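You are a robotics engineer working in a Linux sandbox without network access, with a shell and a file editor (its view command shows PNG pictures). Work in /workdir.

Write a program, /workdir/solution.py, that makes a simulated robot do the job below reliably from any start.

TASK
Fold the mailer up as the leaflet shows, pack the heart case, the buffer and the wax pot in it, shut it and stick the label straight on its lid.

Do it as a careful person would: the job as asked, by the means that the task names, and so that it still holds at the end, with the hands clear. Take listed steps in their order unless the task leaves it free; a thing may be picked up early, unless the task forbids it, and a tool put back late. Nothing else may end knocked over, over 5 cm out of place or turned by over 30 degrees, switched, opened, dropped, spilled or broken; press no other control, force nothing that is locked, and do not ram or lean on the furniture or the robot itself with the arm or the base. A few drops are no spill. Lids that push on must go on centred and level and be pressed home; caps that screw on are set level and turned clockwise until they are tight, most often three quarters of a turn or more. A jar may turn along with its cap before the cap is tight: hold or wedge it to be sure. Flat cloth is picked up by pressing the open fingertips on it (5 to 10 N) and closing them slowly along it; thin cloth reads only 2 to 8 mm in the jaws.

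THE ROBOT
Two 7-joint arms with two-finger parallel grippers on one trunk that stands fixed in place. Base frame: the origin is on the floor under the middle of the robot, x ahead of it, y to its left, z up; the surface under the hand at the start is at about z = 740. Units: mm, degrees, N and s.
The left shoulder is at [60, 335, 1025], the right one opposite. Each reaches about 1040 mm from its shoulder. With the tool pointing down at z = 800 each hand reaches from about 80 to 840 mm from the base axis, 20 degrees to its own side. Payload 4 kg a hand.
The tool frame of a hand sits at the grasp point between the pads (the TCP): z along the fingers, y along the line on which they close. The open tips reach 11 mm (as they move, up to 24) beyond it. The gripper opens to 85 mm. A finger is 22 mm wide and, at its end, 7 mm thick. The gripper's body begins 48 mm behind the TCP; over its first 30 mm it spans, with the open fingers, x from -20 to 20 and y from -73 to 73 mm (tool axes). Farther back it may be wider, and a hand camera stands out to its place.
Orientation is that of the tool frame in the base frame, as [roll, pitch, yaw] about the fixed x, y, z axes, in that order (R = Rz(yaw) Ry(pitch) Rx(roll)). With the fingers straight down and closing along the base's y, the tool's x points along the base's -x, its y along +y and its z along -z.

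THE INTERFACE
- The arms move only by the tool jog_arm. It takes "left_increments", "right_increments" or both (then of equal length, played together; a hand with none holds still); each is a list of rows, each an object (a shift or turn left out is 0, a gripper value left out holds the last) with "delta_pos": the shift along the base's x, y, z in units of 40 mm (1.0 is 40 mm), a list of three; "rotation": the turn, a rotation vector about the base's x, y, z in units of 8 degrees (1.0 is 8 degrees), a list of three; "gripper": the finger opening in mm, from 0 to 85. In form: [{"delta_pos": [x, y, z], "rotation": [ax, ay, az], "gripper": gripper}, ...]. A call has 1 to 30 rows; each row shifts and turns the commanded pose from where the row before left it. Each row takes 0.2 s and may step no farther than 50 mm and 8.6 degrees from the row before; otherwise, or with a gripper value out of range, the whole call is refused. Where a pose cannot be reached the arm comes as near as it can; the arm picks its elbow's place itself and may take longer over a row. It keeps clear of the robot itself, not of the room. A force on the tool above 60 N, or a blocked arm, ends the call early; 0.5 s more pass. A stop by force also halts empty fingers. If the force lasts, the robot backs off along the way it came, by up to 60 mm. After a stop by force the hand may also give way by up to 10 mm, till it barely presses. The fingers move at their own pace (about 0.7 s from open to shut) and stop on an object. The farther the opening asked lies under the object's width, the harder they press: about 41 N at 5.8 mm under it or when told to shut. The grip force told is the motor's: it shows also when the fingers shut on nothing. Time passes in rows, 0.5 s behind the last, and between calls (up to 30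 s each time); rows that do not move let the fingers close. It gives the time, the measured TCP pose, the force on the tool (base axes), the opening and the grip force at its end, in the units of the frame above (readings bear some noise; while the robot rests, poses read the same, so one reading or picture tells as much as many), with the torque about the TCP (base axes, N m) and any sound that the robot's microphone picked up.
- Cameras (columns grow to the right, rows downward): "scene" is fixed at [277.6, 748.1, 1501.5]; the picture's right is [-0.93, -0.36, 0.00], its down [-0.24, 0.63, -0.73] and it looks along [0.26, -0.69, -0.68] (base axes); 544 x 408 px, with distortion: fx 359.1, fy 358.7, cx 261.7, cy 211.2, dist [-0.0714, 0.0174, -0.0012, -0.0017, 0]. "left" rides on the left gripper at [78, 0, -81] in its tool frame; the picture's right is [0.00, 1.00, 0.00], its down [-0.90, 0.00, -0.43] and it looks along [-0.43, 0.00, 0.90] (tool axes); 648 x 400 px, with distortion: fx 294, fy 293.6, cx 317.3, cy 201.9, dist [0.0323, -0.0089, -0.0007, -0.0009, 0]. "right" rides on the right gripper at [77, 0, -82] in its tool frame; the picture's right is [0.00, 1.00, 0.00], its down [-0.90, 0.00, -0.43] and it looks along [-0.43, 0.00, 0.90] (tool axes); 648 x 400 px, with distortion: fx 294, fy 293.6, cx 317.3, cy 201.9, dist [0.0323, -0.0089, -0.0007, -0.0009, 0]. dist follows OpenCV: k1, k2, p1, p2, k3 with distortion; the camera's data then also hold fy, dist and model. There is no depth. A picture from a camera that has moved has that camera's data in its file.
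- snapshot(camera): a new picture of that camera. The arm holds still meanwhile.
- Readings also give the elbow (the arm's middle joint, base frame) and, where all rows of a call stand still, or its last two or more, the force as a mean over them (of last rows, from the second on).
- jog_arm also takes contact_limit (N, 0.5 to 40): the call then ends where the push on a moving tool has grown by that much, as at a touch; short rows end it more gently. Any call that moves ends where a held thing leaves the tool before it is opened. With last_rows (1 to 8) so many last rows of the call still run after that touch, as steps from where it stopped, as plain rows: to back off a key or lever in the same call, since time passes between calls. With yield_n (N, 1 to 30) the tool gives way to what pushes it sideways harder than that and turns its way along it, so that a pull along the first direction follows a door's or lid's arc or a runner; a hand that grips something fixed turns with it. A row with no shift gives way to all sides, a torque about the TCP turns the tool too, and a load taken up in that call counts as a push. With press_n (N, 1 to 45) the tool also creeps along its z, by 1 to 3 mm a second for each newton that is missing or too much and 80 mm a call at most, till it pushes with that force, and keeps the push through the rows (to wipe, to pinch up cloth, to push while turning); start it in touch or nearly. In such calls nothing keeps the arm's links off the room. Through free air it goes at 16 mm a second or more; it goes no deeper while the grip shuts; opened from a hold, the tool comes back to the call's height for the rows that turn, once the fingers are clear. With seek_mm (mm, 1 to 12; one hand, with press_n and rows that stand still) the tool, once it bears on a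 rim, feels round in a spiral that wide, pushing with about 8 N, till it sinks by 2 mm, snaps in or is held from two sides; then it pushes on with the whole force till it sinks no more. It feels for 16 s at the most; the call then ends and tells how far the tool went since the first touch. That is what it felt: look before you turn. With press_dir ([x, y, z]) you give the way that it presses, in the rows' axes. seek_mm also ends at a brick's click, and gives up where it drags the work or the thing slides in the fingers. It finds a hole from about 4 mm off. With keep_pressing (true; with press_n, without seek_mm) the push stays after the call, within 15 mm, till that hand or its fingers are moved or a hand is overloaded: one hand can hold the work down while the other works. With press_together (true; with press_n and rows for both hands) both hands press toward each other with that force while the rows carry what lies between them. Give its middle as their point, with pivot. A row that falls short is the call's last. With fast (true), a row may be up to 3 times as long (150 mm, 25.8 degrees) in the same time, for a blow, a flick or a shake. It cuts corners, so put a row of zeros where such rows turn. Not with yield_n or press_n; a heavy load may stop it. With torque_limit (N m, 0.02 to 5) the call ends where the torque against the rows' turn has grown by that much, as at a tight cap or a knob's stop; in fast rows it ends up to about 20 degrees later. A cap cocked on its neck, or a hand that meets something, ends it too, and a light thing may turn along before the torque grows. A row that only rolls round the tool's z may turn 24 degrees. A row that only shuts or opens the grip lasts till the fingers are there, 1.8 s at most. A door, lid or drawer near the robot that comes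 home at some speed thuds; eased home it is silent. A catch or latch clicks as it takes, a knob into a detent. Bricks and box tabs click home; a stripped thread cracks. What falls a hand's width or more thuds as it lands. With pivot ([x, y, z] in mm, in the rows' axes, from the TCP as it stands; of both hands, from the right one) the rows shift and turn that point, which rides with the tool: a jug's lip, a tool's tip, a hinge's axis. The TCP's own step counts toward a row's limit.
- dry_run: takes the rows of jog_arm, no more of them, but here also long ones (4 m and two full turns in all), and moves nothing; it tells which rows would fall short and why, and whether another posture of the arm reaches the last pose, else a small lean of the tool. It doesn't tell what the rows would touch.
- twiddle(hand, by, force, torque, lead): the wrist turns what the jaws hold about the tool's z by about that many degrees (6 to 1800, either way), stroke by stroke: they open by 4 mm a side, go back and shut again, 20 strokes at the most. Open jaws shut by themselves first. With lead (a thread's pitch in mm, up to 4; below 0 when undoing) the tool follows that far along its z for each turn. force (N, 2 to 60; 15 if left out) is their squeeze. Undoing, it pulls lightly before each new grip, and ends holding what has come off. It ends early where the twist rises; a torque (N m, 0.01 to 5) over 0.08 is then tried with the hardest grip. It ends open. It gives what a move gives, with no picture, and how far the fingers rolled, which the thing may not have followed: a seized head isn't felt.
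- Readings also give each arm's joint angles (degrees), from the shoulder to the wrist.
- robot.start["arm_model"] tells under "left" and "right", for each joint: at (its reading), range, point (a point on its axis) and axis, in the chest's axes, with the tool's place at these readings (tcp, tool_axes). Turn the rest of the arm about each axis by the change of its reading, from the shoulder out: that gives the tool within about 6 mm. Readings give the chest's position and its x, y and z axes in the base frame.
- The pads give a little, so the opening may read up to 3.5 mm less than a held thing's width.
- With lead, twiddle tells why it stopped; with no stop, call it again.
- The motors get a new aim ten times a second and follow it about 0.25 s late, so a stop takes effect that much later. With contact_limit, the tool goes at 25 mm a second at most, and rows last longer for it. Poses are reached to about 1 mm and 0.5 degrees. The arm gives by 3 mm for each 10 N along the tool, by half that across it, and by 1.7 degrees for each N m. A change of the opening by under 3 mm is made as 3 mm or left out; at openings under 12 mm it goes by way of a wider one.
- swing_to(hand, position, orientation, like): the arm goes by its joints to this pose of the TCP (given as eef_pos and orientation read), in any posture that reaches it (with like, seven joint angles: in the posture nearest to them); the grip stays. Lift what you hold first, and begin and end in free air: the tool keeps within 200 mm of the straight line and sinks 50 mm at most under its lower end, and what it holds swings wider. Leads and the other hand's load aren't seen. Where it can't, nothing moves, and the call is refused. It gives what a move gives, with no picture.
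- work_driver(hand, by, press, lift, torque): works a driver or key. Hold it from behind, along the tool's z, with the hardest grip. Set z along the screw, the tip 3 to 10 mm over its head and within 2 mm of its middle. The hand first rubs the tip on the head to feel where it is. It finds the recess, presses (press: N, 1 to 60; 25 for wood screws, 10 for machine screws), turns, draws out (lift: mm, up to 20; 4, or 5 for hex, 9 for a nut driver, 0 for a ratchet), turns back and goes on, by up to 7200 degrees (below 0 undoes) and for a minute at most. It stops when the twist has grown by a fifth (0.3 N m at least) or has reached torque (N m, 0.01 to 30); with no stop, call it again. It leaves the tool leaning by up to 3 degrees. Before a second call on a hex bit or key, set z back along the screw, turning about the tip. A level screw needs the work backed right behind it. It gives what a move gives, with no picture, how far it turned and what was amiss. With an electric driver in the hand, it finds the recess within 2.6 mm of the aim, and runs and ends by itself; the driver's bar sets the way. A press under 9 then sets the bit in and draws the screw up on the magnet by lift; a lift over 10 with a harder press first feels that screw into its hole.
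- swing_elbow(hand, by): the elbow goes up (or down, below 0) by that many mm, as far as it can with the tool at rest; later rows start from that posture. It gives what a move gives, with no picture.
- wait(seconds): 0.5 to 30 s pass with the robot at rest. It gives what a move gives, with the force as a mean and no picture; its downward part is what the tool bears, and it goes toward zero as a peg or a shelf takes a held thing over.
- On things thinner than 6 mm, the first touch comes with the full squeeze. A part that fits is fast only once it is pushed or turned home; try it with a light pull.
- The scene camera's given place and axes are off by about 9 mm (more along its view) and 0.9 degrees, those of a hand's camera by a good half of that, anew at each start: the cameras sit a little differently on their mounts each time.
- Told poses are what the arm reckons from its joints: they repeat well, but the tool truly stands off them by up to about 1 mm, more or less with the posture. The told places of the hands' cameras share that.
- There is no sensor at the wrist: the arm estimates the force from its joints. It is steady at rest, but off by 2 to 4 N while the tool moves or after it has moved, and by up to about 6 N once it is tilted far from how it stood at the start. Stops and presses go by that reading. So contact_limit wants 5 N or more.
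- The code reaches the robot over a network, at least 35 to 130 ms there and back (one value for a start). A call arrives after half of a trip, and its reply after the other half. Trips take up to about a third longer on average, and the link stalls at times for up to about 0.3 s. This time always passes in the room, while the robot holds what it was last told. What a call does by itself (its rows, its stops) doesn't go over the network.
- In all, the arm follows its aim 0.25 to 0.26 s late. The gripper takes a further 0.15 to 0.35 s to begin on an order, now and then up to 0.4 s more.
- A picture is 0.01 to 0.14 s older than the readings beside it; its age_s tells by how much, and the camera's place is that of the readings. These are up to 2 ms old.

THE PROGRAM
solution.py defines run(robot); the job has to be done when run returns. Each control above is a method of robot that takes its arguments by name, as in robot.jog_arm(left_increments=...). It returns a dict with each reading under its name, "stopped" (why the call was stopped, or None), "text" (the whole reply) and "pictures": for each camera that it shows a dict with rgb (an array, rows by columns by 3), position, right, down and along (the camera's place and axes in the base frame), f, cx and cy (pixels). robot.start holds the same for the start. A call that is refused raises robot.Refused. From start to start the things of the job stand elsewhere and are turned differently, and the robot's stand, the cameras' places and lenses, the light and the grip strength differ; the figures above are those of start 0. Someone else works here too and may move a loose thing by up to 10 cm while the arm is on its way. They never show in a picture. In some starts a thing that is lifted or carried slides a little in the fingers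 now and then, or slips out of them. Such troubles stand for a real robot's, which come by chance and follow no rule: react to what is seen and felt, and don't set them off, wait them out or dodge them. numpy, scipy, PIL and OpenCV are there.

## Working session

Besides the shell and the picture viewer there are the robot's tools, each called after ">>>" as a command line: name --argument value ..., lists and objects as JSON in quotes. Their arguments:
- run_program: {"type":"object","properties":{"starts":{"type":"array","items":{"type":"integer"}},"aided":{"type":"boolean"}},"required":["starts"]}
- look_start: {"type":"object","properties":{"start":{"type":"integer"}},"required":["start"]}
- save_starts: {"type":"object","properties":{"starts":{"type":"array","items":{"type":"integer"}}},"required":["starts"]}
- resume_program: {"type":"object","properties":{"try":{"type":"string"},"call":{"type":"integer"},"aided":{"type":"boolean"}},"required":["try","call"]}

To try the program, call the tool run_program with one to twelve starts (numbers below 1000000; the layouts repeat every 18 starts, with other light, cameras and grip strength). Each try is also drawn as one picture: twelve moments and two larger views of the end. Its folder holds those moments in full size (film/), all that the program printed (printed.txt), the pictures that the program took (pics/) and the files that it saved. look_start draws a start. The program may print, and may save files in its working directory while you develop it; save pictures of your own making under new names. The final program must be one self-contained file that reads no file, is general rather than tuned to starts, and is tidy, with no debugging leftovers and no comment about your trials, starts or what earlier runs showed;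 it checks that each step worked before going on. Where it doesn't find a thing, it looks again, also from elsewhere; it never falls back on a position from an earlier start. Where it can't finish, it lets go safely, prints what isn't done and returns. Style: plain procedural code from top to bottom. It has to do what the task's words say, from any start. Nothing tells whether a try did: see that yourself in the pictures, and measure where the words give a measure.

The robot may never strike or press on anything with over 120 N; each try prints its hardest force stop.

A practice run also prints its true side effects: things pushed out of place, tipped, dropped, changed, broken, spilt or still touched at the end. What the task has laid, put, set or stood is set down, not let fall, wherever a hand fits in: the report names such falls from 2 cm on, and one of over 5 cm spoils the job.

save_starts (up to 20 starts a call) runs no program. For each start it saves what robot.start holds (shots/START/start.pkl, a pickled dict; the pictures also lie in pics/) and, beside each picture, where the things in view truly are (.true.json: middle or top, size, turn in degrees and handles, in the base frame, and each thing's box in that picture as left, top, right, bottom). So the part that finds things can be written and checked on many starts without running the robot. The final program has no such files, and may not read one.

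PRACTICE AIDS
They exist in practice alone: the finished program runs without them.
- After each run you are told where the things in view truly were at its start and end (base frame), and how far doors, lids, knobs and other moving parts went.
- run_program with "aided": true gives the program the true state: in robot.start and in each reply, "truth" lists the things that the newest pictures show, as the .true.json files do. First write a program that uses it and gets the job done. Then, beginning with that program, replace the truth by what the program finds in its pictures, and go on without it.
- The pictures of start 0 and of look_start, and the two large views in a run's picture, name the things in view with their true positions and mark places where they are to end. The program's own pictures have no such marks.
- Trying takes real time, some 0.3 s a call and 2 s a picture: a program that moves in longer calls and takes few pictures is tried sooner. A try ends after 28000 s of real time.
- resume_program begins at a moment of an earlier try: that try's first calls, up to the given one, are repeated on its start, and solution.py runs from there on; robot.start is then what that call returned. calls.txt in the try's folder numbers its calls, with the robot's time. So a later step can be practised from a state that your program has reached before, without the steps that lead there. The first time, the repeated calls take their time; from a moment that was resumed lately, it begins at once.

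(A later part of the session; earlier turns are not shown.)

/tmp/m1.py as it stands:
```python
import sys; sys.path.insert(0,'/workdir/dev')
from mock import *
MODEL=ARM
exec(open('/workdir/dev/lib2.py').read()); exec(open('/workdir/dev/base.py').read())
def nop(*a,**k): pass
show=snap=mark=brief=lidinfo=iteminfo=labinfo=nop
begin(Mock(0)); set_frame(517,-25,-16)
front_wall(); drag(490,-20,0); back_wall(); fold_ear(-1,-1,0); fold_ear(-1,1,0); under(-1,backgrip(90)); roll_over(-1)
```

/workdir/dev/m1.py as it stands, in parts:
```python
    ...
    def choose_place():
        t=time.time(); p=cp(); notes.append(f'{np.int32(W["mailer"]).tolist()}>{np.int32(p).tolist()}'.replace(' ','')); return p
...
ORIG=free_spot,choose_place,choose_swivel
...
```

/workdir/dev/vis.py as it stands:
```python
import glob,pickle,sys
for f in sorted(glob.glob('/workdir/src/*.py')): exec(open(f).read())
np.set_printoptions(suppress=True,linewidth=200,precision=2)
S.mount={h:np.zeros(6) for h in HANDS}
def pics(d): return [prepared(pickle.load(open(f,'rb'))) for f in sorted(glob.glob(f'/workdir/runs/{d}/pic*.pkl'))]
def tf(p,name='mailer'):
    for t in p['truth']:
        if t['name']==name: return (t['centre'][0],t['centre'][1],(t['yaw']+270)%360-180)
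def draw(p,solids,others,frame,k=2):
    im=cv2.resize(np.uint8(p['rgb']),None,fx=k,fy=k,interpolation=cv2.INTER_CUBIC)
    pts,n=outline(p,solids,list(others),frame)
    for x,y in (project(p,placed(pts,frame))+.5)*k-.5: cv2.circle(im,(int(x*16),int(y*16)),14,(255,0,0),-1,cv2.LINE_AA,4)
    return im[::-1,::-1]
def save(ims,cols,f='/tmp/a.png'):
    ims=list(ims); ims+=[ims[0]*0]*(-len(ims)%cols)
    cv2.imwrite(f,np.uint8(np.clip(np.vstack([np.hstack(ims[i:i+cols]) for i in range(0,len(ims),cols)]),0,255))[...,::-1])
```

```bash
cd /workdir; cat src/50_shut.py src/60_label.py src/90_run.py; cat dev/t2.py dev/build.py dev/m1.py dev/sm.py
```

```text
# ---------------------------------------------------------------- shutting the lid

HINGE = np.array([59, 0, 76.35])
LID = 114


def corner_pose(side, g=0, out=0):
    """The fingers on a top corner of the upright lid."""
    return at(59, side * (58 + out * 0.707), 173 + out * 0.707, lean(45, 0, 270 if side > 0 else 90, side), g)


def wing_pose(side, angle, out=0):
    gap = 11 * abs(cos(angle)) + 3 * sin(angle) + CARD / 2 + out
    return at(59 - 45 * sin(angle) + gap * cos(angle), side * (87 + 45 * cos(angle) + gap * sin(angle)), 136,
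              lean(65, -angle / 15, 180 * (side > 0), side))


def fold_wing(side):
    hand, slant = HAND[side], lean(65, 0, 180 * (side > 0), side)
    move(**{hand: [at(20, side * 195, 150, slant), at(90, side * 190, 140, slant), wing_pose(side, 0, 12)]})
    move(**{hand: [wing_pose(side, a) for a in (10, 30, 50, 70, 90, 110, 130, 145, 160, 170, 178)]}, step=14)
    pause(4)
    move(**{hand: [wing_pose(side, a, 4) for a in (150, 120, 90)] + [at(0, side * 160, 150, slant)]}, step=30)


def take_corner(side):
    hand = HAND[side]
    move(**{hand: [corner_pose(side, 36, 90), corner_pose(side, 36)]})
    grip(hand, 0)


def fold_wings():
    """Each wing is folded flat against the lid while the other hand holds the lid."""
    ready = at(-50, 170, 180, lean(40, 0, 180))
    move([at(-40, 120, 170, lean(20, 0, 90)), ready], at(-20, -170, 210, lean(30, 0, 45, -1), 36))
    swing("left", ready, [-9, 32, -10, 111, -48, 50, 36])
    take_corner(-1)
    fold_wing(1)
    move(left=at(10, 170, 220, lean(55, 0, 225), 36))
    take_corner(1)
    grip("right", 30)
    move(right=[corner_pose(-1, 30, 90), at(10, -190, 200, lean(55, 0, 45, -1))])
    fold_wing(-1)


def tuck_grip(angle, g=0, out=0):
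    pose = at(59, 58 + out * sin(70), HINGE[2] + LID + 50 + out * cos(70), lean(70, 0, 270), g)
    return turned(turned(pose, HINGE + (0, 0, LID), ry(-angle)), HINGE, ry(angle / 20))


def vee_pose(lid, tuck, g=None, out=0):
    """One finger on the tuck flap and the other behind the lid, at these two fold angles."""
    angle = lid + tuck
    gap = CARD / 2 + out + 7 * max(0, cos(angle))
    u = 59 - LID * sin(lid) - 36 * sin(angle) + gap * cos(angle)
    w = HINGE[2] + LID * cos(lid) + 36 * cos(angle) + gap * sin(angle)
    if g is None:
        g = 59 - (w - HINGE[2]) * sin(lid) / cos(lid) + CARD / 2 / cos(lid) - u
    return at(u, 0, w, rz(90), g, g / 2)


def lid_pose(angle, radius, g, tilt=0):
    """The rear finger on the lid, this far from its hinge."""
    return at(59 - radius * sin(angle) + CARD / 2 * cos(angle), 0, HINGE[2] + radius * cos(angle) + CARD / 2 * sin(angle),
              ry(-tilt) * rz(90), g, -g / 2)


def crease_tuck_flap():
    steady_box([WINGS_IN])
    grip("left", 24)
    move(left=[corner_pose(1, 24, 60), tuck_grip(0, 30, 50), tuck_grip(0, 30)])
    grip("left", 0)
    move(left=[tuck_grip(a) for a in (16, 32, 48, 64, 80, 94)], hold=10)
    move(left=[tuck_grip(a) for a in (80, 66, 52)])
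    grip("left", 24)
    move(left=[tuck_grip(52, 24, 55), at(0, 110, 270, lean(35, 0, 150), 40), at(10, 20, 270, lean(8, 0, 95), 44), vee_pose(0, 55, 44, 30)])


def tuck_in():
    """Bring the lid down with the flap bent under it, so that the flap enters behind the front wall."""
    way = [(0, 60, 44), (5, 75, 44), (9, 90, 42), (14, 100), (25, 105), (37, 111), (46, 116)]
    move(left=[vee_pose(*stage) for stage in way], step=14)
    move(left=[turned(vee_pose(46, 116), HINGE, ry(-a)) for a in (7, 14, 20)])
    for stage in [(68, 74, 48, 15), (74, 78, 52, 8)]:
        move(left=lid_pose(*stage), step=10)
    move(right=[steady_pose(90), shifted(steady_pose(110), (0, -40, 0))], step=20)
    move(left=[lid_pose(80, 82, 52), lid_pose(86, 85, 50)], step=6)


def press_lid_home():
    for angle in (96, 102):
        move(left=lid_pose(angle, 85, 50), step=5)
        pause(3)
        if held_up("left") < 85 * sin(angle - 90):
            move(left=lid_pose(76, 85, 50), step=10)
            return
    raise Trouble("the lid does not go down")


def lid_is_shut():
    """From the right, a raised lid would hide the table beyond the left wall."""
    move(left=at(20, 150, 200, lean(30, 0, 150), 85))
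    move(right=at(-10, -120, 190, lean(15, 0, 20, -1), 85))
    if not refit("right", [BOX], [CUT_EDGE]):
        return False
    picture = look("right")
    beyond = placed([(u, 112, TOP) for u in range(-55, 0, 5)], S.frame)
    return is_card(sample(picture["rgb"], project(picture, beyond)[None])).mean() < 0.3


def shut_lid():
    fold_wings()
    crease_tuck_flap()
    tuck_in()
    press_lid_home()
    if not lid_is_shut():
        raise Trouble("the lid has not stayed shut")


# ---------------------------------------------------------------- the label

LABEL_V = -20


def label_grip(angle, u, v, w, swivel, g=0, out=0):
    """The fingers on the label's front left corner, which is bent up about (u, w) by this angle.

    The label's middle line is at v.  The swivel takes the wrist out to the right.
    """
    radius = 13 + 11 * abs(sin(swivel))
    turn = ry(angle) * rz(swivel) * ry(-90) * rz(-90)
    return backed(at(u - radius * cos(angle), v + 34 + 8 * sin(max(0, swivel)), w + radius * sin(angle), turn, g), out)


def choose_swivel(feeder):
    """The least swivel with which the wrist is not too near the shoulder."""
    def margin(swivel):
        return min(reach_margin("right", [label_grip(28, -15.2, 0, 75, swivel, 32, 40)], feeder),
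                   reach_margin("right", [label_grip(48, -13.2, LABEL_V, TOP, swivel, 12, 55)], S.frame))
    return max(range(-30, 61, 5), key=lambda swivel: min(margin(swivel), 32) - abs(swivel) / 100)


def peel_label(swivel):
    """Take the label's overhanging edge, bend it up and peel the label off the feeder."""
    def pose(angle, u=-15.2, w=75, g=0):
        return to_frame(to_base(label_grip(angle, u, 0, w, swivel, g), S.where["label"]), S.frame)

    ahead = rz(S.where["label"][2] - S.frame[2])
    before = shifted(pose(28, g=32), ahead.apply([-40, 0, 8]))
    above = shifted(pose(50, g=32), ahead.apply([-70, 0, 80]))
    move(right=[above, before])
    move(right=pose(28, g=32), step=15)
    grip("right", 0)
    move(right=pose(68), turn=6, loaded=True)
    arc = [pose(68, 15.1 - 30.3 * cos(a), 75 + 30.3 * sin(a)) for a in (15, 30, 45, 60)]
    move(right=arc + [pose(68, 15, 130), pose(60, 15, 200)], step=8, loaded=True)


def lay_label(swivel):
    """Roll the label down on the lid from its far edge, and let go once the left hand holds it."""
    def pose(angle, u, w, g=0, out=0):
        return label_grip(angle, u, LABEL_V, w, swivel, g, out)

    press = lean(45, -10, 180)
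    move([at(10, 90, 130, press), at(10, 71, 92, press)], [pose(58, 20, 200), pose(55, 23, 150)], loaded=True)
    move(left=at(10, 76, 73, press), step=8)
    way = [(55, 23, 132), (55, 10, 122), (55, -1, 110), (53, -8, 98), (50, -12, 87), (48, -13.2, 80), (48, -13.2, TOP)]
    move(right=[pose(*stage) for stage in way], step=8)
    move(left=[at(10, 71, 92, press), at(34, 8, 92, press), at(34, 14, 73, press)], step=15)
    move(right=pose(48, -13.2, TOP, 12, 4), hold=2)
    move(right=pose(48, -13.2, TOP, 12, 22), step=4)
    move(right=pose(48, -13.2, TOP, 12, 57), step=10)
    move(left=[at(34, 8, 92, press), at(10, 71, 92, press), at(10, 76, 73, press)], step=15)


def smooth_label():
    turn = ry(-15) * lean(10, 0, 0, -1)
    move(right=[at(-20, -30, 130, turn), at(2, LABEL_V, 90, turn)])
    spots = [(2, 0), (2, 33), (32, 33), (32, 0), (32, -33), (2, -33), (-28, 33), (-28, 0), (-28, -33)]
    for u, v in spots:
        above, down = at(u, LABEL_V + v, 87, turn), at(u, LABEL_V + v, TOP - 4, turn)
        move(right=[above, down, down, down, above], step=12)
    move(left=shifted(aim("left"), (0, 0, 30)), right=at(0, LABEL_V, 130, turn))
    move(left=at(20, 150, 200, lean(30, 0, 150), 85))


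def stick_label():
    for _ in range(3):
        look_closely("label", -1, 45)
        swivel = choose_swivel(S.where["label"])
        peel_label(swivel)
        if opening("right") < 0.1 and find(look("right"), "label"):
            continue
        if not refit("left", [BOX], [CUT_EDGE], tolerance=7):
            seek_mailer(1, [BOX], [CUT_EDGE])
        lay_label(swivel)
        smooth_label()
        S.where["label"] = goal = (*placed((0, LABEL_V, 0), S.frame)[:2], S.frame[2])
        look_closely("label", -1, 10)
        dx, dy, angle = np.subtract(S.where["label"], goal)
        if np.hypot(dx, dy) < 10 and abs(angle) < 5:
            return
        if np.hypot(dx, dy) < 150:
            raise Trouble("the label has not come to lie straight on its place")
    raise Trouble("the label does not come off the feeder")


# ---------------------------------------------------------------- the job

STEPS = [("fold the mailer", fold_mailer), ("pack it", pack), ("shut it", shut_lid), ("label it", stick_label)]


def let_go(hand):
    """Lower what a hand holds until it bears on something, open the fingers and draw them back."""
    try:
        if opening(hand) > 0.2 and S.reading[hand + "_finger_force"] > 5:
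            S.reading = S.robot.jog_arm(**{hand + "_increments": [{"delta_pos": [0, 0, -0.3]}] * 30}, contact_limit=6)
            S.aim = {name: measured(name, S.aim[name][2]) for name in HANDS}
        grip(hand, np.clip(opening(hand) + 12, 44, 85))
        clear = backed(aim(hand), 70)
        move(**{hand: [clear, shifted(clear, (0, 0, 60))]}, step=20)
    except (Trouble, S.robot.Refused) as trouble:
        print(f"The {hand} hand is not quite clear, because {trouble}.")


def run(robot):
    begin(robot)
    for index, (_, step) in enumerate(STEPS):
        try:
            step()
        except (Trouble, robot.Refused) as trouble:
            for hand in HANDS:
                let_go(hand)
            print(f"Stopped, because {trouble}. Not done: {', '.join(name for name, _ in STEPS[index:])}.")
            return
    print("The mailer is folded, packed, shut and labelled.")
def marked(name):
    f=globals()[name]
    def g(*a,**k):
        D.k+=1; mark(f'{name}{D.k}'); return f(*a,**k)
    globals()[name]=g
    for i,(n,s) in enumerate(STEPS):
        if s is f: STEPS[i]=(n,g)
for _n in 'raise_front_wall draw_aside fold_walls fold_side_wall change_sides pack pick_up shut_lid crease_tuck_flap tuck_in stick_label lay_label'.split(): marked(_n)
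def told(name):
    f=globals()[name]
    def g(*a,**k):
        r=f(*a,**k)
        if name=='best_fit': say('   fit',np.round(r[0],1),f'{r[1]:.2f}',truth_frame() if 'mailer' in D.T else '')
        elif name=='fit_card':
            if k.get('calibrate'): say('   cal',np.round(r[0],1),f'{r[2]:.2f}',truth_frame() if 'mailer' in D.T else '')
        elif name=='find':
            t=D.T.get(a[1])
            if r or sys._getframe(1).f_code.co_name!='<genexpr>': say('   find',a[1],r and np.round(r,1),t and (t['centre'],t['yaw'],t['tilt']))
        elif name=='packed': say('   packed',{n[0]:(p.min(0).tolist(),p.max(0).tolist()) for n,p in r.items()})
        else: say('  ',name,np.round(r,1))
        return r
    globals()[name]=g
for _n in 'packed best_fit fit_card find choose_place choose_swivel'.split(): told(_n)
_run=run
def run(robot):
    robot=Spy(robot)
    if BLOB: restore(robot,BLOB); rest()
    else: _run(robot)
# build.py [body.py [mark.pkl]] -> solution.py ; no args = the final program
import sys,glob,pickle,base64
src=''.join(open(f).read() for f in sorted(glob.glob('/workdir/src/*.py')))
if len(sys.argv)>1:
    model=pickle.load(open('/workdir/shots/0/start.pkl','rb'))['arm_model']
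    blob=base64.b64encode(open(sys.argv[2],'rb').read()).decode() if len(sys.argv)>2 else None
    kin=open('/workdir/dev/kin.py').read()
    src+=f"\n_k={{}}; exec({kin!r},_k); clearance=_k['clearance']\nMODEL={model!r}\nBLOB={blob!r}\n"+open('/workdir/dev/tail.py').read()+open(sys.argv[1]).read()
open('/workdir/solution.py','w').write(src)
# whole job on the kinematic mock with the true places
import sys,time; sys.path.insert(0,'/workdir/dev')
exec(open('/workdir/dev/vis.py').read())
import mock,io,contextlib,kin
from layouts import things
from multiprocessing import Pool
def truef(t,n): return (*t['centre'][:2],t['yaw']+(90 if n in('label','mailer') else 0))
def holds_card(h): return True
_d=double_side_wall
def double_side_wall(s): _d(s); return True
def holds(n): return True
def refit(*a,**k): return True
CALLS=[0]
def packed():
    move(left=at(8, 0, 135, ry(-7), 85)); CALLS[0]+=1
    k=CALLS[0]%4
    return {'heart case':np.array([(-41,-75 if k==1 else -64),(49,-10)]),'buffer':np.array([(-45,-5),(-8,74 if k==2 else 60)]),'wax pot':np.array([(2,5),(52,74 if k==3 else 55)])}
def is_card(rgb): return np.zeros(3)
def sample(*a): return 0
def project(*a): return np.zeros(3)
def look(h): return {'rgb':0}
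def trial(s):
    global find,search_blank,fit_card,clutter,free_spot,choose_place,choose_swivel
    T=things(s); W={n:truef(T[n],n) for n in [*SOLID,'mailer']}; notes=[]
    find=lambda p,n,base=0: S.where[n] if n=='label' and n in getattr(S,'where',{}) else W[n]
    S.where={}; CALLS[0]=0
    search_blank=lambda p: W['mailer']
    fit_card=lambda *a,**k: (W['mailer'],S.mount,1)
    ymax=max(W[n][1] for n in THINGS)+130
    clutter=lambda p: np.array([(x,ymax) for x in range(200,1000,10)])
    fs,cp,cs=ORIG
    def free_spot(n,place):
        p,lack=fs(n,place)
        if sys._getframe(1).f_code.co_name!='draw_aside': return p,lack
        notes.append(f'!{lack:.0f}'*int(lack>0)+f'{n[0]}{np.int32(W[n][:2]).tolist()}>{np.int32(p).tolist()}'.replace(' ','')); W[n]=(*p,W[n][2]); return p,lack
    def choose_place():
        t=time.time(); p=cp(); notes.append(f'{np.int32(W["mailer"]).tolist()}>{np.int32(p).tolist()}'.replace(' ','')); return p
    def choose_swivel(f):
        a=cs(f); notes.append(f'sw{a}'); return a
    M=mock.Mock(s,len(sys.argv)>2); out=io.StringIO()
    with contextlib.redirect_stdout(out): run(M)
    if len(sys.argv)>2: print("\n".join(l for l in out.getvalue().split("\n") if re.match(sys.argv[2],l)),flush=True); return s,notes,M.t,[]
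    L=[l for l in out.getvalue().strip().split('\n') if not l.startswith(('The mailer','['))]
    for k,h in enumerate(HANDS):
        fl=[w for w,st in M.hist if st[h][3][5]<-12]
        if fl: notes.append(f'flip{h[0]}@{fl[0]}')
    return s,notes,M.t,[l if l.startswith(('Stop','swing')) else l.split()[0]+' '+' '.join(w for w in l.split()[2:] if w.startswith(('ERR','gap'))).replace('gap','g')+('L' if 'ERR' in l.split(' r[')[0] else 'R' if 'ERR' in l else '') for l in L]
ORIG=free_spot,choose_place,choose_swivel
if __name__=='__main__':
    for s,notes,t,L in Pool(2).imap(trial,eval(sys.argv[1])): print(s,*notes,f't{t:.0f}','ok' if not L else f'\n    {len(L)}: '+'; '.join(L[:6]))
# sm.py run... : odd events of a try
import sys,re,glob,collections
for pat in sys.argv[1:]:
  for d in sorted(glob.glob(f'/workdir/runs/{pat}*')):
    L=open(d+'/log.txt').read().split('\n'); out=[]; who=''; n=0; cnt=collections.Counter(); fmax=(0,''); gap=(99,'')
    for l in L:
        m=re.match(r'#(\d+) t\d+ (\w+):',l)
        if m:
            n,who=int(m[1]),m[2]; cnt[who]+=1
            for f in re.findall(r'F\[(-?\d+),(-?\d+),(-?\d+)\]',l):
                f=sum(int(x)**2 for x in f)**.5
                if who not in('latch_side_wall','steady_box','crease_front_wall','crease_tuck_flap','tuck_in') and f>fmax[0]: fmax=(round(f),f'{who}#{n}')
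            g=re.search(r'gap(-?\d+)/',l)
            if g and int(g[1])<gap[0]: gap=(int(g[1]),f'{who}#{n}')
        elif l.startswith('   !!'):
            t=re.sub(r' ?(left|right) joints allow[^]]*\] ?\|?','',l[6:]).replace('; the commanded pose is now the measured one','').replace('the held thing left the tool','LEFT').replace('stopped in row ','r').replace('heard: ','').replace(' hand','').strip()
            if t and t!='click, click': out.append(f'{who}#{n}:{t[:70]}')
        elif l.startswith('   fit'):
            m=re.search(r'\] (\d\.\d+)',l)
        elif l.startswith('   find') and 'None' in l.split('(')[0]: out.append(f'#{n}:nofind {l.split()[1]}')
        elif l.startswith('   packed'): last=l.strip()
    usual=dict(raise_front_wall=5,take_front_wall=2,take_back_wall=5,double_side_wall=26,latch_side_wall=6,pick_up=9,carry=12,stow=6,draw_aside=0,draw_off_wall=0,go_to_lookout=2,press_lid_home=3,peel_label=5,let_go=0,packed=1)
    print(d.split('/')[-1],'calls',n,'F',*fmax,'gap',*gap,{k:cnt[k] for k in usual if cnt[k]!=usual[k]}); print('    ','; '.join(out))
```

```bash
cd /workdir; python - <<'E'
s=open('dev/m1.py').read()
a=s.index("    fs,cp,cs=ORIG"); b=s.index("    def choose_place():")
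s=s[:a]+'''    da,cp,cs=ORIG
    def draw_aside(n,p):
        notes.append(f'{n[0]}{np.int32(W[n][:2]).tolist()}>{np.int32(p).tolist()}'.replace(' ','')); W[n]=(*p,W[n][2]); return da(n,p)
'''+s[b:]
s=s.replace("clutter,free_spot,","clutter,draw_aside,").replace("ORIG=free_spot,","ORIG=draw_aside,")
open('dev/m1.py','w').write(s)
E
time python dev/m1.py "range(18)" 2>&1 | tail -40
```

```text
0 [517,-25,-16]>[517,-9,4] sw0 flipr@peel_label:32 t391 
    5: steady_box:123 g-7/20; draw_off_wall:136 g4/36; draw_off_wall:137 g-0/31; steady_box:123 g6/16; draw_off_wall:137 g7/26
1 [547,-30,-9]>[502,56,0] h[464,273]>[512,381] b[754,204]>[730,276] sw0 flipr@peel_label:32 t414 
    5: steady_box:123 g-7/20; draw_off_wall:136 g4/36; draw_off_wall:137 g-0/31; steady_box:123 g6/16; draw_off_wall:137 g7/26
2 [528,-87,-35]>[483,17,-4] w[576,238]>[696,238] sw-15 t402 
    5: steady_box:123 g-7/20; draw_off_wall:136 g4/36; draw_off_wall:137 g-0/31; steady_box:123 g6/16; draw_off_wall:137 g7/26
3 [551,-88,-8]>[506,-22,0] h[825,155]>[729,407] sw0 flipr@peel_label:32 t401 
    5: steady_box:123 g-7/20; draw_off_wall:136 g4/36; draw_off_wall:137 g-0/31; steady_box:123 g6/16; draw_off_wall:137 g7/26
4 [432,4,-2]>[432,4,0] b[780,267]>[732,267] sw-15 flipl@carry:57 t400 
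    5: steady_box:123 g-7/20; draw_off_wall:136 g4/36; draw_off_wall:137 g-0/31; steady_box:123 g6/16; draw_off_wall:137 g7/26
5 [488,28,22]>[443,30,0] sw0 flipl@crease_front_wall:29 t392 
    5: steady_box:123 g-7/20; draw_off_wall:136 g4/36; draw_off_wall:137 g-0/31; steady_box:123 g6/16; draw_off_wall:137 g7/26
6 [562,-5,-8]>[517,30,4] w[479,242]>[479,326] sw0 flipr@peel_label:32 t397 
    5: steady_box:123 g-7/20; draw_off_wall:136 g4/36; draw_off_wall:137 g-0/31; steady_box:123 g6/16; draw_off_wall:137 g7/26
7 [548,-105,19]>[503,-35,4] w[762,273]>[738,309] b[800,144]>[716,204] sw0 t409 
    5: steady_box:123 g-7/20; draw_off_wall:136 g4/36; draw_off_wall:137 g-0/31; steady_box:123 g6/16; draw_off_wall:137 g7/26
8 [560,-95,10]>[515,-9,4] sw0 t389 
    5: steady_box:123 g-7/20; draw_off_wall:136 g4/36; draw_off_wall:137 g-0/31; steady_box:123 g6/16; draw_off_wall:137 g7/26
9 [501,-23,-11]>[456,4,-4] sw-10 t388 
    5: steady_box:123 g-7/20; draw_off_wall:136 g4/36; draw_off_wall:137 g-0/31; steady_box:123 g6/16; draw_off_wall:137 g7/26
10 [537,-95,-8]>[492,-48,4] b[710,83]>[710,179] sw0 t403 
    5: steady_box:123 g-7/20; draw_off_wall:136 g4/36; draw_off_wall:137 g-0/31; steady_box:123 g6/16; draw_off_wall:137 g7/26
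11 [575,139,4]>[530,121,8] b[457,309]>[457,429] sw0 t402 
    5: steady_box:123 g-7/20; draw_off_wall:136 g4/36; draw_off_wall:137 g-0/31; steady_box:123 g6/16; draw_off_wall:137 g7/26
12 [462,100,-25]>[432,108,0] sw25 flipl@carry:57 flipr@fold_ears:108 t394 
    5: steady_box:123 g-7/20; draw_off_wall:136 g4/36; draw_off_wall:137 g-0/31; steady_box:123 g6/16; draw_off_wall:137 g7/26
13 [501,104,-13]>[456,108,-4] h[423,348]>[423,444] sw15 flipr@fold_ears:108 t397 
    5: steady_box:123 g-7/20; draw_off_wall:136 g4/36; draw_off_wall:137 g-0/31; steady_box:123 g6/16; draw_off_wall:137 g7/26
14 [467,4,-34]>[437,108,4] h[407,350]>[383,422] w[527,344]>[623,344] b[324,171]>[492,423] sw35 flipl@carry:57 flipr@lay_label:46 t419 
    5: steady_box:123 g-7/20; draw_off_wall:136 g4/36; draw_off_wall:137 g-0/31; steady_box:123 g6/16; draw_off_wall:137 g7/26
15 [562,-40,1]>[517,-22,0] w[674,163]>[722,175] sw0 flipr@peel_label:32 t400 
    5: steady_box:123 g-7/20; draw_off_wall:136 g4/36; draw_off_wall:137 g-0/31; steady_box:123 g6/16; draw_off_wall:137 g7/26
16 [539,-30,17]>[524,17,4] b[605,214]>[725,250] sw0 flipr@peel_label:32 t399 
    5: steady_box:123 g-7/20; draw_off_wall:136 g4/36; draw_off_wall:137 g-0/31; steady_box:123 g6/16; draw_off_wall:137 g7/26
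17 [481,145,-20]>[451,147,4] w[467,424]>[479,448] sw0 flipl@carry:57 t401 
    5: steady_box:123 g-7/20; draw_off_wall:136 g4/36; draw_off_wall:137 g-0/31; steady_box:123 g6/16; draw_off_wall:137 g7/26
real	0m46.867s
user	1m30.316s
sys	0m0.176s
```

```bash
cd /workdir; python dev/build.py dev/t2.py && python -c "import ast;ast.parse(open('solution.py').read())"; rm -rf /tmp/src_077; cp -r src /tmp/src_077; df -h /workdir | tail -1; du -sh runs
```

```text
/dev/vda        252G  2.8G   79G   4% /
1.3G	runs
```

>>> run_program --starts '[32,36,28,19,21,22]' --aided true

```text
start 32: the program ran to its end; ended at 469 s after 245 calls; force stops 0; side effects: none; picture: runs/077_start32/film.png
truly, at the start (base frame, mm): mailer middle [467.0, 4.0, 741.0], turned -124.0 degrees; heart case middle [407.0, 350.0, 748.0], turned -125.0 degrees; mailer inside top [470.0, 2.0, 743.0], turned -124.0 degrees; buffer middle [324.0, 171.0, 748.0], turned -177.0 degrees; wax pot middle [527.0, 344.0, 748.0], turned 81.0 degrees; label middle [370.0, -426.0, 815.0], turned -90.0 degrees; mailer right back ear middle [479.0, -150.0, 741.0], turned to 0.0 degrees (shut 90.0, open 0.0); mailer right outer wall middle [392.0, -109.0, 741.0], turned to -0.0 degrees (shut 90.0, open 0.0); mailer right wall top middle [369.0, -143.0, 741.0], turned to 0.0 degrees (shut 90.0, open 0.0); mailer right inner wall middle [347.0, -177.0, 741.0], turned to 0.0 degrees (shut 90.0, open 0.0); mailer back wall middle [548.0, -49.0, 741.0], turned to -0.0 degrees (shut 90.0, open 0.0); mailer right lid wing middle [563.0, -197.0, 741.0], turned to 0.0 degrees (shut 90.0, open 0.0); mailer right front ear middle [321.0, -45.0, 741.0], turned to -0.0 degrees (shut 90.0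, open 0.0); mailer left front ear middle [455.0, 158.0, 741.0], turned to -0.0 degrees (shut 90.0, open 0.0); mailer lid middle [627.0, -102.0, 741.0], turned to -0.0 degrees (shut 90.0, open 0.0); mailer front wall middle [387.0, 57.0, 741.0], turned to -0.0 degrees (shut 90.0, open 0.0)
truly, at the end (base frame, mm): mailer middle [452.0, 112.0, 741.0], turned -85.0 degrees; label middle [457.0, 92.0, 816.0], turned -82.0 degrees; mailer right wall top middle [461.0, 17.0, 817.0], turned to 80.7 degrees (shut 90.0, open 0.0); mailer lid middle [453.0, 112.0, 814.0], turned to 91.5 degrees (shut 90.0, open 0.0); mailer left wall top middle [443.0, 207.0, 816.0], turned to 91.3 degrees (shut 90.0, open 0.0); mailer right lid wing middle [461.0, 30.0, 787.0], turned to 98.8 degrees (shut 90.0, open 0.0); mailer right inner wall middle [460.0, 21.0, 781.0], turned to 98.7 degrees (shut 90.0, open 0.0); mailer right front ear middle [428.0, 14.0, 778.0], turned to 89.5 degrees (shut 90.0, open 0.0); mailer right outer wall middle [461.0, 14.0, 779.0], turned to 89.7 degrees (shut 90.0, open 0.0); mailer front wall middle [393.0, 107.0, 779.0], turned to 89.4 degrees (shut 90.0, open 0.0); mailer tuck flap middle [396.0, 107.0, 778.0], turned to 88.2 degrees (shut 90.0, open 0.0); mailer left lid wing middle [447.0, 194.0, 787.0], turned to 99.8 degrees (shut 90.0, open 0.0); mailer left outer wall middle [443.0, 210.0, 779.0], turned to 89.6 degrees (shut 90.0, open 0.0); mailer left inner wall middle [444.0, 203.0, 779.0], turned to 88.2 degrees (shut 90.0, open 0.0); mailer back wall middle [510.0, 117.0, 779.0], turned to 90.8 degrees (shut 90.0, open 0.0); brass hook middle [577.0, 565.0, 774.0], turned -90.0 degrees
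truly, parts that move: mailer right back ear turns from 90 (shut) to 0 (open) degrees: 0 at the start, -1 to 154.9 on the way, 89.5 at the end; mailer right outer wall turns from 90 (shut) to 0 (open) degrees: -0 at the start, -0 to 90.4 on the way, 89.7 at the end; mailer right wall top turns from 90 (shut) to 0 (open) degrees: 0 at the start, -0.1 to 83 on the way, 80.7 at the end; mailer right inner wall turns from 90 (shut) to 0 (open) degrees: 0 at the start, 0 to 118.7 on the way, 98.7 at the end; mailer back wall turns from 90 (shut) to 0 (open) degrees: -0 at the start, -0.8 to 91 on the way, 90.8 at the end; mailer right lid wing turns from 90 (shut) to 0 (open) degrees: 0 at the start, 0 to 171.6 on the way, 98.8 at the end; mailer right front ear turns from 90 (shut) to 0 (open) degrees: -0 at the start, -28.1 to 156.7 on the way, 89.5 at the end; mailer left front ear turns from 90 (shut) to 0 (open) degrees: -0 at the start, -28.1 to 157.7 on the way, 89.5 at the end
The mailer is folded, packed, shut and labelled.

start 36: the program ran to its end; ended at 431 s after 219 calls; force stops 0; side effects: none; picture: runs/077_start36/film.png
truly, at the start (base frame, mm): mailer middle [517.0, -25.0, 741.0], turned -106.0 degrees; heart case middle [440.0, 416.0, 748.0], turned 170.0 degrees; mailer inside top [520.0, -26.0, 743.0], turned -106.0 degrees; buffer middle [646.0, 325.0, 748.0], turned 115.0 degrees; wax pot middle [730.0, 192.0, 748.0], turned 25.0 degrees; label middle [691.0, -386.0, 815.0], turned -65.0 degrees; mailer right outer wall middle [478.0, -155.0, 741.0], turned to -0.0 degrees (shut 90.0, open 0.0); mailer right back ear middle [573.0, -168.0, 741.0], turned to 0.0 degrees (shut 90.0, open 0.0); mailer right wall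 top middle [467.0, -194.0, 741.0], turned to 0.0 degrees (shut 90.0, open 0.0); mailer left inner wall middle [578.0, 183.0, 741.0], turned to 0.0 degrees (shut 90.0, open 0.0); mailer right inner wall middle [455.0, -233.0, 741.0], turned to 0.0 degrees (shut 90.0, open 0.0); mailer back wall middle [609.0, -52.0, 741.0], turned to -0.0 degrees (shut 90.0, open 0.0); mailer right front ear middle [391.0, -114.0, 741.0], turned to -0.0 degrees (shut 90.0, open 0.0); mailer left wall top middle [567.0, 145.0, 741.0], turned to 0.0 degrees (shut 90.0, open 0.0); mailer right lid wing middle [667.0, -189.0, 741.0], turned to 0.0 degrees (shut 90.0, open 0.0); mailer front wall middle [424.0, 2.0, 741.0], turned to -0.0 degrees (shut 90.0, open 0.0)
truly, at the end (base frame, mm): label middle [516.0, -25.0, 816.0], turned -86.0 degrees; mailer lid middle [514.0, -5.0, 814.0], turned to 91.5 degrees (shut 90.0, open 0.0); mailer left wall top middle [506.0, 90.0, 817.0], turned to 90.0 degrees (shut 90.0, open 0.0); mailer right wall top middle [520.0, -99.0, 817.0], turned to 87.2 degrees (shut 90.0, open 0.0); mailer right lid wing middle [521.0, -86.0, 787.0], turned to 99.8 degrees (shut 90.0, open 0.0); mailer front wall middle [454.0, -9.0, 779.0], turned to 89.4 degrees (shut 90.0, open 0.0); mailer left lid wing middle [509.0, 79.0, 786.0], turned to 96.8 degrees (shut 90.0, open 0.0); mailer tuck flap middle [457.0, -9.0, 778.0], turned to 88.2 degrees (shut 90.0, open 0.0); mailer left outer wall middle [506.0, 94.0, 779.0], turned to 89.6 degrees (shut 90.0, open 0.0); mailer right front ear middle [488.0, -102.0, 778.0], turned to 89.5 degrees (shut 90.0, open 0.0); mailer right inner wall middle [520.0, -96.0, 780.0], turned to 92.3 degrees (shut 90.0, open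 0.0); mailer left inner wall middle [506.0, 87.0, 780.0], turned to 89.4 degrees (shut 90.0, open 0.0); mailer right outer wall middle [521.0, -103.0, 779.0], turned to 89.6 degrees (shut 90.0, open 0.0); mailer back wall middle [571.0, 0.0, 779.0], turned to 90.8 degrees (shut 90.0, open 0.0); label feeder middle [725.0, -370.0, 777.0], turned -65.0 degrees
truly, parts that move: mailer right outer wall turns from 90 (shut) to 0 (open) degrees: -0 at the start, -0 to 90.4 on the way, 89.6 at the end; mailer right back ear turns from 90 (shut) to 0 (open) degrees: 0 at the start, -1.1 to 156.4 on the way, 89.5 at the end; mailer right wall top turns from 90 (shut) to 0 (open) degrees: 0 at the start, -0.2 to 88.3 on the way, 87.2 at the end; mailer left inner wall turns from 90 (shut) to 0 (open) degrees: 0 at the start, 0 to 100 on the way, 89.4 at the end; mailer right inner wall turns from 90 (shut) to 0 (open) degrees: 0 at the start, 0 to 118 on the way, 92.3 at the end; mailer back wall turns from 90 (shut) to 0 (open) degrees: -0 at the start, -0.2 to 91 on the way, 90.8 at the end; mailer right front ear turns from 90 (shut) to 0 (open) degrees: -0 at the start, -33.7 to 153.2 on the way, 89.5 at the end; mailer left wall top turns from 90 (shut) to 0 (open) degrees: 0 at the start, 0 to 98.5 on the way, 90 at the end
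The mailer is folded, packed, shut and labelled.

start 28: the program ran to its end; ended at 438 s after 231 calls; force stops 0; side effects: none; picture: runs/077_start28/film.png
truly, at the start (base frame, mm): mailer middle [537.0, -95.0, 741.0], turned -98.0 degrees; heart case middle [672.0, 281.0, 748.0], turned -176.0 degrees; mailer inside top [541.0, -96.0, 743.0], turned -98.0 degrees; buffer middle [710.0, 83.0, 748.0], turned -168.0 degrees; wax pot middle [555.0, 263.0, 748.0], turned 35.0 degrees; label middle [731.0, -433.0, 815.0], turned -106.0 degrees; mailer left inner wall middle [567.0, 120.0, 741.0], turned to 0.0 degrees (shut 90.0, open 0.0); mailer right outer wall middle [518.0, -230.0, 741.0], turned to -0.0 degrees (shut 90.0, open 0.0); mailer right wall top middle [512.0, -270.0, 741.0], turned to 0.0 degrees (shut 90.0, open 0.0); mailer right inner wall middle [507.0, -310.0, 741.0], turned to 0.0 degrees (shut 90.0, open 0.0); mailer right front ear middle [426.0, -202.0, 741.0], turned to -0.0 degrees (shut 90.0, open 0.0); mailer left wall top middle [561.0, 80.0, 741.0], turned to 0.0 degrees (shut 90.0, open 0.0); mailer right back ear middle [614.0, -229.0, 741.0], turned to 0.0 degrees (shut 90.0, open 0.0); mailer left front ear middle [459.0, 38.0, 741.0], turned to -0.0 degrees (shut 90.0, open 0.0); mailer left outer wall middle [556.0, 40.0, 741.0], turned to -0.0 degrees (shut 90.0, open 0.0); mailer front wall middle [441.0, -82.0, 741.0], turned to -0.0 degrees (shut 90.0, open 0.0)
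truly, at the end (base frame, mm): label middle [489.0, -66.0, 816.0], turned -85.0 degrees; mailer lid middle [488.0, -45.0, 814.0], turned to 91.5 degrees (shut 90.0, open 0.0); mailer left wall top middle [481.0, 50.0, 817.0], turned to 85.5 degrees (shut 90.0, open 0.0); mailer right wall top middle [493.0, -140.0, 817.0], turned to 87.2 degrees (shut 90.0, open 0.0); mailer right lid wing middle [495.0, -127.0, 787.0], turned to 99.8 degrees (shut 90.0, open 0.0); mailer left lid wing middle [484.0, 37.0, 787.0], turned to 99.7 degrees (shut 90.0, open 0.0); mailer left outer wall middle [481.0, 53.0, 779.0], turned to 89.7 degrees (shut 90.0, open 0.0); mailer front wall middle [428.0, -49.0, 779.0], turned to 89.4 degrees (shut 90.0, open 0.0); mailer left inner wall middle [481.0, 46.0, 780.0], turned to 93.9 degrees (shut 90.0, open 0.0); mailer tuck flap middle [431.0, -49.0, 778.0], turned to 88.2 degrees (shut 90.0, open 0.0); mailer right inner wall middle [493.0, -136.0, 780.0], turned to 92.3 degrees (shut 90.0, open 0.0); mailer right front ear middle [461.0, -142.0, 778.0], turned to 89.5 degrees (shut 90.0, open 0.0); mailer right outer wall middle [494.0, -143.0, 779.0], turned to 89.6 degrees (shut 90.0, open 0.0); mailer back wall middle [545.0, -41.0, 779.0], turned to 90.8 degrees (shut 90.0, open 0.0)
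truly, parts that move: mailer left inner wall turns from 90 (shut) to 0 (open) degrees: 0 at the start, 0 to 106 on the way, 93.9 at the end; mailer right outer wall turns from 90 (shut) to 0 (open) degrees: -0 at the start, -0.1 to 90.4 on the way, 89.6 at the end; mailer right wall top turns from 90 (shut) to 0 (open) degrees: 0 at the start, -0.1 to 90.1 on the way, 87.2 at the end; mailer right inner wall turns from 90 (shut) to 0 (open) degrees: 0 at the start, 0 to 110.6 on the way, 92.3 at the end; mailer right front ear turns from 90 (shut) to 0 (open) degrees: -0 at the start, -41.2 to 150.5 on the way, 89.5 at the end; mailer left wall top turns from 90 (shut) to 0 (open) degrees: 0 at the start, 0 to 98.5 on the way, 85.5 at the end; mailer right back ear turns from 90 (shut) to 0 (open) degrees: 0 at the start, -0.7 to 161.9 on the way, 89.5 at the end; mailer left front ear turns from 90 (shut) to 0 (open) degrees: -0 at the start, -41.2 to 151.9 on the way, 89.5 at the end
The mailer is folded, packed, shut and labelled.

start 19: the program ran to its end; ended at 445 s after 232 calls; force stops 0; side effects: none; picture: runs/077_start19/film.png
truly, at the start (base frame, mm): mailer middle [547.0, -30.0, 741.0], turned -99.0 degrees; heart case middle [464.0, 273.0, 748.0], turned 14.0 degrees; mailer inside top [551.0, -30.0, 743.0], turned -99.0 degrees; buffer middle [754.0, 204.0, 748.0], turned -91.0 degrees; wax pot middle [427.0, 454.0, 748.0], turned 60.0 degrees; label middle [622.0, -314.0, 815.0], turned -59.0 degrees; mailer right outer wall middle [526.0, -164.0, 741.0], turned to -0.0 degrees (shut 90.0, open 0.0); mailer right wall top middle [520.0, -204.0, 741.0], turned to 0.0 degrees (shut 90.0, open 0.0); mailer right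 front ear middle [434.0, -135.0, 741.0], turned to -0.0 degrees (shut 90.0, open 0.0); mailer right back ear middle [622.0, -165.0, 741.0], turned to 0.0 degrees (shut 90.0, open 0.0); mailer left inner wall middle [581.0, 185.0, 741.0], turned to 0.0 degrees (shut 90.0, open 0.0); mailer front wall middle [452.0, -15.0, 741.0], turned to -0.0 degrees (shut 90.0, open 0.0); mailer back wall middle [643.0, -45.0, 741.0], turned to -0.0 degrees (shut 90.0, open 0.0); mailer right inner wall middle [513.0, -244.0, 741.0], turned to 0.0 degrees (shut 90.0, open 0.0); mailer left wall top middle [575.0, 145.0, 741.0], turned to 0.0 degrees (shut 90.0, open 0.0); label feeder middle [654.0, -295.0, 777.0], turned -59.0 degrees
truly, at the end (base frame, mm): mailer middle [499.0, 57.0, 741.0], turned -90.0 degrees; label middle [500.0, 36.0, 816.0], turned -89.0 degrees; mailer right wall top middle [499.0, -38.0, 816.0], turned to 93.1 degrees (shut 90.0, open 0.0); mailer lid middle [499.0, 57.0, 814.0], turned to 91.5 degrees (shut 90.0, open 0.0); mailer left wall top middle [498.0, 152.0, 816.0], turned to 90.6 degrees (shut 90.0, open 0.0); mailer right lid wing middle [501.0, -25.0, 787.0], turned to 99.9 degrees (shut 90.0, open 0.0); mailer right front ear middle [467.0, -38.0, 778.0], turned to 89.5 degrees (shut 90.0, open 0.0); mailer front wall middle [439.0, 57.0, 779.0], turned to 89.4 degrees (shut 90.0, open 0.0); mailer right inner wall middle [499.0, -34.0, 779.0], turned to 86.4 degrees (shut 90.0, open 0.0); mailer tuck flap middle [442.0, 57.0, 778.0], turned to 88.2 degrees (shut 90.0, open 0.0); mailer left lid wing middle [500.0, 140.0, 786.0], turned to 98.4 degrees (shut 90.0, open 0.0); mailer right outer wall middle [499.0, -42.0, 779.0], turned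 to 89.7 degrees (shut 90.0, open 0.0); mailer left outer wall middle [498.0, 156.0, 779.0], turned to 89.6 degrees (shut 90.0, open 0.0); mailer left inner wall middle [498.0, 148.0, 779.0], turned to 88.9 degrees (shut 90.0, open 0.0); mailer back wall middle [557.0, 57.0, 779.0], turned to 90.8 degrees (shut 90.0, open 0.0); label feeder middle [654.0, -294.0, 777.0], turned -60.0 degrees
truly, parts that move: mailer right outer wall turns from 90 (shut) to 0 (open) degrees: -0 at the start, -0 to 90.4 on the way, 89.7 at the end; mailer right wall top turns from 90 (shut) to 0 (open) degrees: 0 at the start, -0.2 to 94.2 on the way, 93.1 at the end; mailer right front ear turns from 90 (shut) to 0 (open) degrees: -0 at the start, -31.8 to 152.5 on the way, 89.5 at the end; mailer right back ear turns from 90 (shut) to 0 (open) degrees: 0 at the start, -1.1 to 158.3 on the way, 89.5 at the end; mailer left inner wall turns from 90 (shut) to 0 (open) degrees: 0 at the start, 0 to 110.5 on the way, 88.9 at the end; mailer front wall turns from 90 (shut) to 0 (open) degrees: -0 at the start, -0 to 148.2 on the way, 89.4 at the end; mailer back wall turns from 90 (shut) to 0 (open) degrees: -0 at the start, -0.4 to 91 on the way, 90.8 at the end; mailer right inner wall turns from 90 (shut) to 0 (open) degrees: 0 at the start, 0 to 112.2 on the way, 86.4 at the end
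The mailer is folded, packed, shut and labelled.

start 21: the program ran to its end; ended at 503 s after 257 calls; force stops 0; side effects: none; picture: runs/077_start21/film.png
truly, at the start (base frame, mm): mailer middle [551.0, -88.0, 741.0], turned -98.0 degrees; heart case middle [825.0, 155.0, 748.0], turned 106.0 degrees; mailer inside top [555.0, -89.0, 743.0], turned -98.0 degrees; buffer middle [592.0, 340.0, 748.0], turned -6.0 degrees; wax pot middle [721.0, 196.0, 748.0], turned -19.0 degrees; label middle [655.0, -420.0, 815.0], turned -69.0 degrees; mailer right wall top middle [526.0, -263.0, 741.0], turned to 0.0 degrees (shut 90.0, open 0.0); mailer right outer wall middle [532.0, -223.0, 741.0], turned to -0.0 degrees (shut 90.0, open 0.0); mailer right front ear middle [440.0, -195.0, 741.0], turned to -0.0 degrees (shut 90.0, open 0.0); mailer right inner wall middle [520.0, -303.0, 741.0], turned to 0.0 degrees (shut 90.0, open 0.0); mailer right back ear middle [628.0, -222.0, 741.0], turned to 0.0 degrees (shut 90.0, open 0.0); mailer front wall middle [456.0, -74.0, 741.0], turned to -0.0 degrees (shut 90.0, open 0.0); mailer back wall middle [647.0, -102.0, 741.0], turned to -0.0 degrees (shut 90.0, open 0.0); label feeder middle [690.0, -406.0, 777.0], turned -69.0 degrees; mailer left inner wall middle [582.0, 127.0, 741.0], turned to 0.0 degrees (shut 90.0, open 0.0); mailer right lid wing middle [724.0, -229.0, 741.0], turned to 0.0 degrees (shut 90.0, open 0.0)
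truly, at the end (base frame, mm): label middle [515.0, -27.0, 816.0], turned -89.0 degrees; mailer left wall top middle [508.0, 89.0, 817.0], turned to 82.6 degrees (shut 90.0, open 0.0); mailer lid middle [509.0, -7.0, 814.0], turned to 91.5 degrees (shut 90.0, open 0.0); mailer right wall top middle [509.0, -102.0, 817.0], turned to 84.5 degrees (shut 90.0, open 0.0); mailer right lid wing middle [511.0, -89.0, 787.0], turned to 99.9 degrees (shut 90.0, open 0.0); mailer left lid wing middle [510.0, 76.0, 786.0], turned to 98.4 degrees (shut 90.0, open 0.0); mailer left outer wall middle [508.0, 92.0, 779.0], turned to 89.7 degrees (shut 90.0, open 0.0); mailer front wall middle [449.0, -7.0, 779.0], turned to 89.4 degrees (shut 90.0, open 0.0); mailer tuck flap middle [452.0, -7.0, 778.0], turned to 88.2 degrees (shut 90.0, open 0.0); mailer left inner wall middle [508.0, 85.0, 780.0], turned to 96.8 degrees (shut 90.0, open 0.0); mailer right inner wall middle [509.0, -98.0, 780.0], turned to 95.0 degrees (shut 90.0, open 0.0); mailer right front ear middle [477.0, -102.0, 778.0], turned to 89.5 degrees (shut 90.0, open 0.0); mailer right outer wall middle [509.0, -105.0, 779.0], turned to 89.7 degrees (shut 90.0, open 0.0); mailer left front ear middle [475.0, 88.0, 778.0], turned to 89.5 degrees (shut 90.0, open 0.0); mailer back wall middle [567.0, -6.0, 779.0], turned to 90.8 degrees (shut 90.0, open 0.0)
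truly, parts that move: mailer right wall top turns from 90 (shut) to 0 (open) degrees: 0 at the start, -0.2 to 86.6 on the way, 84.5 at the end; mailer right outer wall turns from 90 (shut) to 0 (open) degrees: -0 at the start, -0.1 to 90.4 on the way, 89.7 at the end; mailer right front ear turns from 90 (shut) to 0 (open) degrees: -0 at the start, -31.4 to 150.5 on the way, 89.5 at the end; mailer right inner wall turns from 90 (shut) to 0 (open) degrees: 0 at the start, -0.1 to 119.7 on the way, 95 at the end; mailer right back ear turns from 90 (shut) to 0 (open) degrees: 0 at the start, -0.9 to 158.4 on the way, 89.5 at the end; mailer front wall turns from 90 (shut) to 0 (open) degrees: -0 at the start, -0 to 148.1 on the way, 89.4 at the end; mailer back wall turns from 90 (shut) to 0 (open) degrees: -0 at the start, -0.1 to 91 on the way, 90.8 at the end; mailer left inner wall turns from 90 (shut) to 0 (open) degrees: 0 at the start, 0 to 102.8 on the way, 96.8 at the end
The mailer is folded, packed, shut and labelled.

start 22: the program ran to its end; ended at 408 s after 224 calls; force stops 0; side effects: none; picture: runs/077_start22/film.png
truly, at the start (base frame, mm): mailer middle [432.0, 4.0, 741.0], turned -92.0 degrees; heart case middle [497.0, 365.0, 748.0], turned 126.0 degrees; mailer inside top [436.0, 4.0, 743.0], turned -92.0 degrees; buffer middle [780.0, 267.0, 748.0], turned 25.0 degrees; wax pot middle [618.0, 237.0, 748.0], turned 114.0 degrees; label middle [661.0, -321.0, 815.0], turned -90.0 degrees; mailer left inner wall middle [441.0, 221.0, 741.0], turned to 0.0 degrees (shut 90.0, open 0.0); mailer left wall top middle [439.0, 181.0, 741.0], turned to 0.0 degrees (shut 90.0, open 0.0); mailer left outer wall middle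 [438.0, 140.0, 741.0], turned to -0.0 degrees (shut 90.0, open 0.0); mailer right outer wall middle [426.0, -132.0, 741.0], turned to -0.0 degrees (shut 90.0, open 0.0); mailer right back ear middle [522.0, -121.0, 741.0], turned to 0.0 degrees (shut 90.0, open 0.0); mailer left back ear middle [532.0, 122.0, 741.0], turned to 0.0 degrees (shut 90.0, open 0.0); mailer right wall top middle [424.0, -172.0, 741.0], turned to 0.0 degrees (shut 90.0, open 0.0); mailer back wall middle [528.0, 0.0, 741.0], turned to -0.0 degrees (shut 90.0, open 0.0); mailer right front ear middle [332.0, -113.0, 741.0], turned to -0.0 degrees (shut 90.0, open 0.0); mailer right inner wall middle [423.0, -213.0, 741.0], turned to 0.0 degrees (shut 90.0, open 0.0)
truly, at the end (base frame, mm): label middle [429.0, -13.0, 816.0], turned -88.0 degrees; mailer lid middle [428.0, 6.0, 814.0], turned to 91.5 degrees (shut 90.0, open 0.0); mailer left wall top middle [426.0, 101.0, 817.0], turned to 83.4 degrees (shut 90.0, open 0.0); mailer right wall top middle [428.0, -90.0, 816.0], turned to 94.1 degrees (shut 90.0, open 0.0); mailer right lid wing middle [430.0, -77.0, 787.0], turned to 99.7 degrees (shut 90.0, open 0.0); mailer left lid wing middle [428.0, 89.0, 786.0], turned to 98.5 degrees (shut 90.0, open 0.0); mailer left outer wall middle [426.0, 104.0, 779.0], turned to 89.7 degrees (shut 90.0, open 0.0); mailer front wall middle [368.0, 5.0, 779.0], turned to 89.4 degrees (shut 90.0, open 0.0); mailer tuck flap middle [371.0, 5.0, 778.0], turned to 88.2 degrees (shut 90.0, open 0.0); mailer left inner wall middle [426.0, 97.0, 780.0], turned to 96.0 degrees (shut 90.0, open 0.0); mailer right inner wall middle [428.0, -86.0, 779.0], turned to 85.4 degrees (shut 90.0, open 0.0);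 mailer right front ear middle [396.0, -90.0, 778.0], turned to 89.5 degrees (shut 90.0, open 0.0); mailer right outer wall middle [428.0, -93.0, 779.0], turned to 89.7 degrees (shut 90.0, open 0.0); mailer left front ear middle [393.0, 100.0, 778.0], turned to 89.5 degrees (shut 90.0, open 0.0); mailer back wall middle [486.0, 6.0, 779.0], turned to 90.8 degrees (shut 90.0, open 0.0); label feeder middle [698.0, -322.0, 777.0], turned -90.0 degrees
truly, parts that move: mailer left inner wall turns from 90 (shut) to 0 (open) degrees: 0 at the start, 0 to 109.5 on the way, 96 at the end; mailer left wall top turns from 90 (shut) to 0 (open) degrees: 0 at the start, 0 to 99.5 on the way, 83.4 at the end; mailer left outer wall turns from 90 (shut) to 0 (open) degrees: -0 at the start, -0.1 to 90.4 on the way, 89.7 at the end; mailer right outer wall turns from 90 (shut) to 0 (open) degrees: -0 at the start, -0 to 90.4 on the way, 89.7 at the end; mailer right back ear turns from 90 (shut) to 0 (open) degrees: 0 at the start, -1.3 to 157.6 on the way, 89.5 at the end; mailer left back ear turns from 90 (shut) to 0 (open) degrees: 0 at the start, 0 to 161.7 on the way, 89.5 at the end; mailer right wall top turns from 90 (shut) to 0 (open) degrees: 0 at the start, -0.1 to 94.7 on the way, 94.1 at the end; mailer back wall turns from 90 (shut) to 0 (open) degrees: -0 at the start, -0 to 91 on the way, 90.8 at the end
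The mailer is folded, packed, shut and labelled.
```

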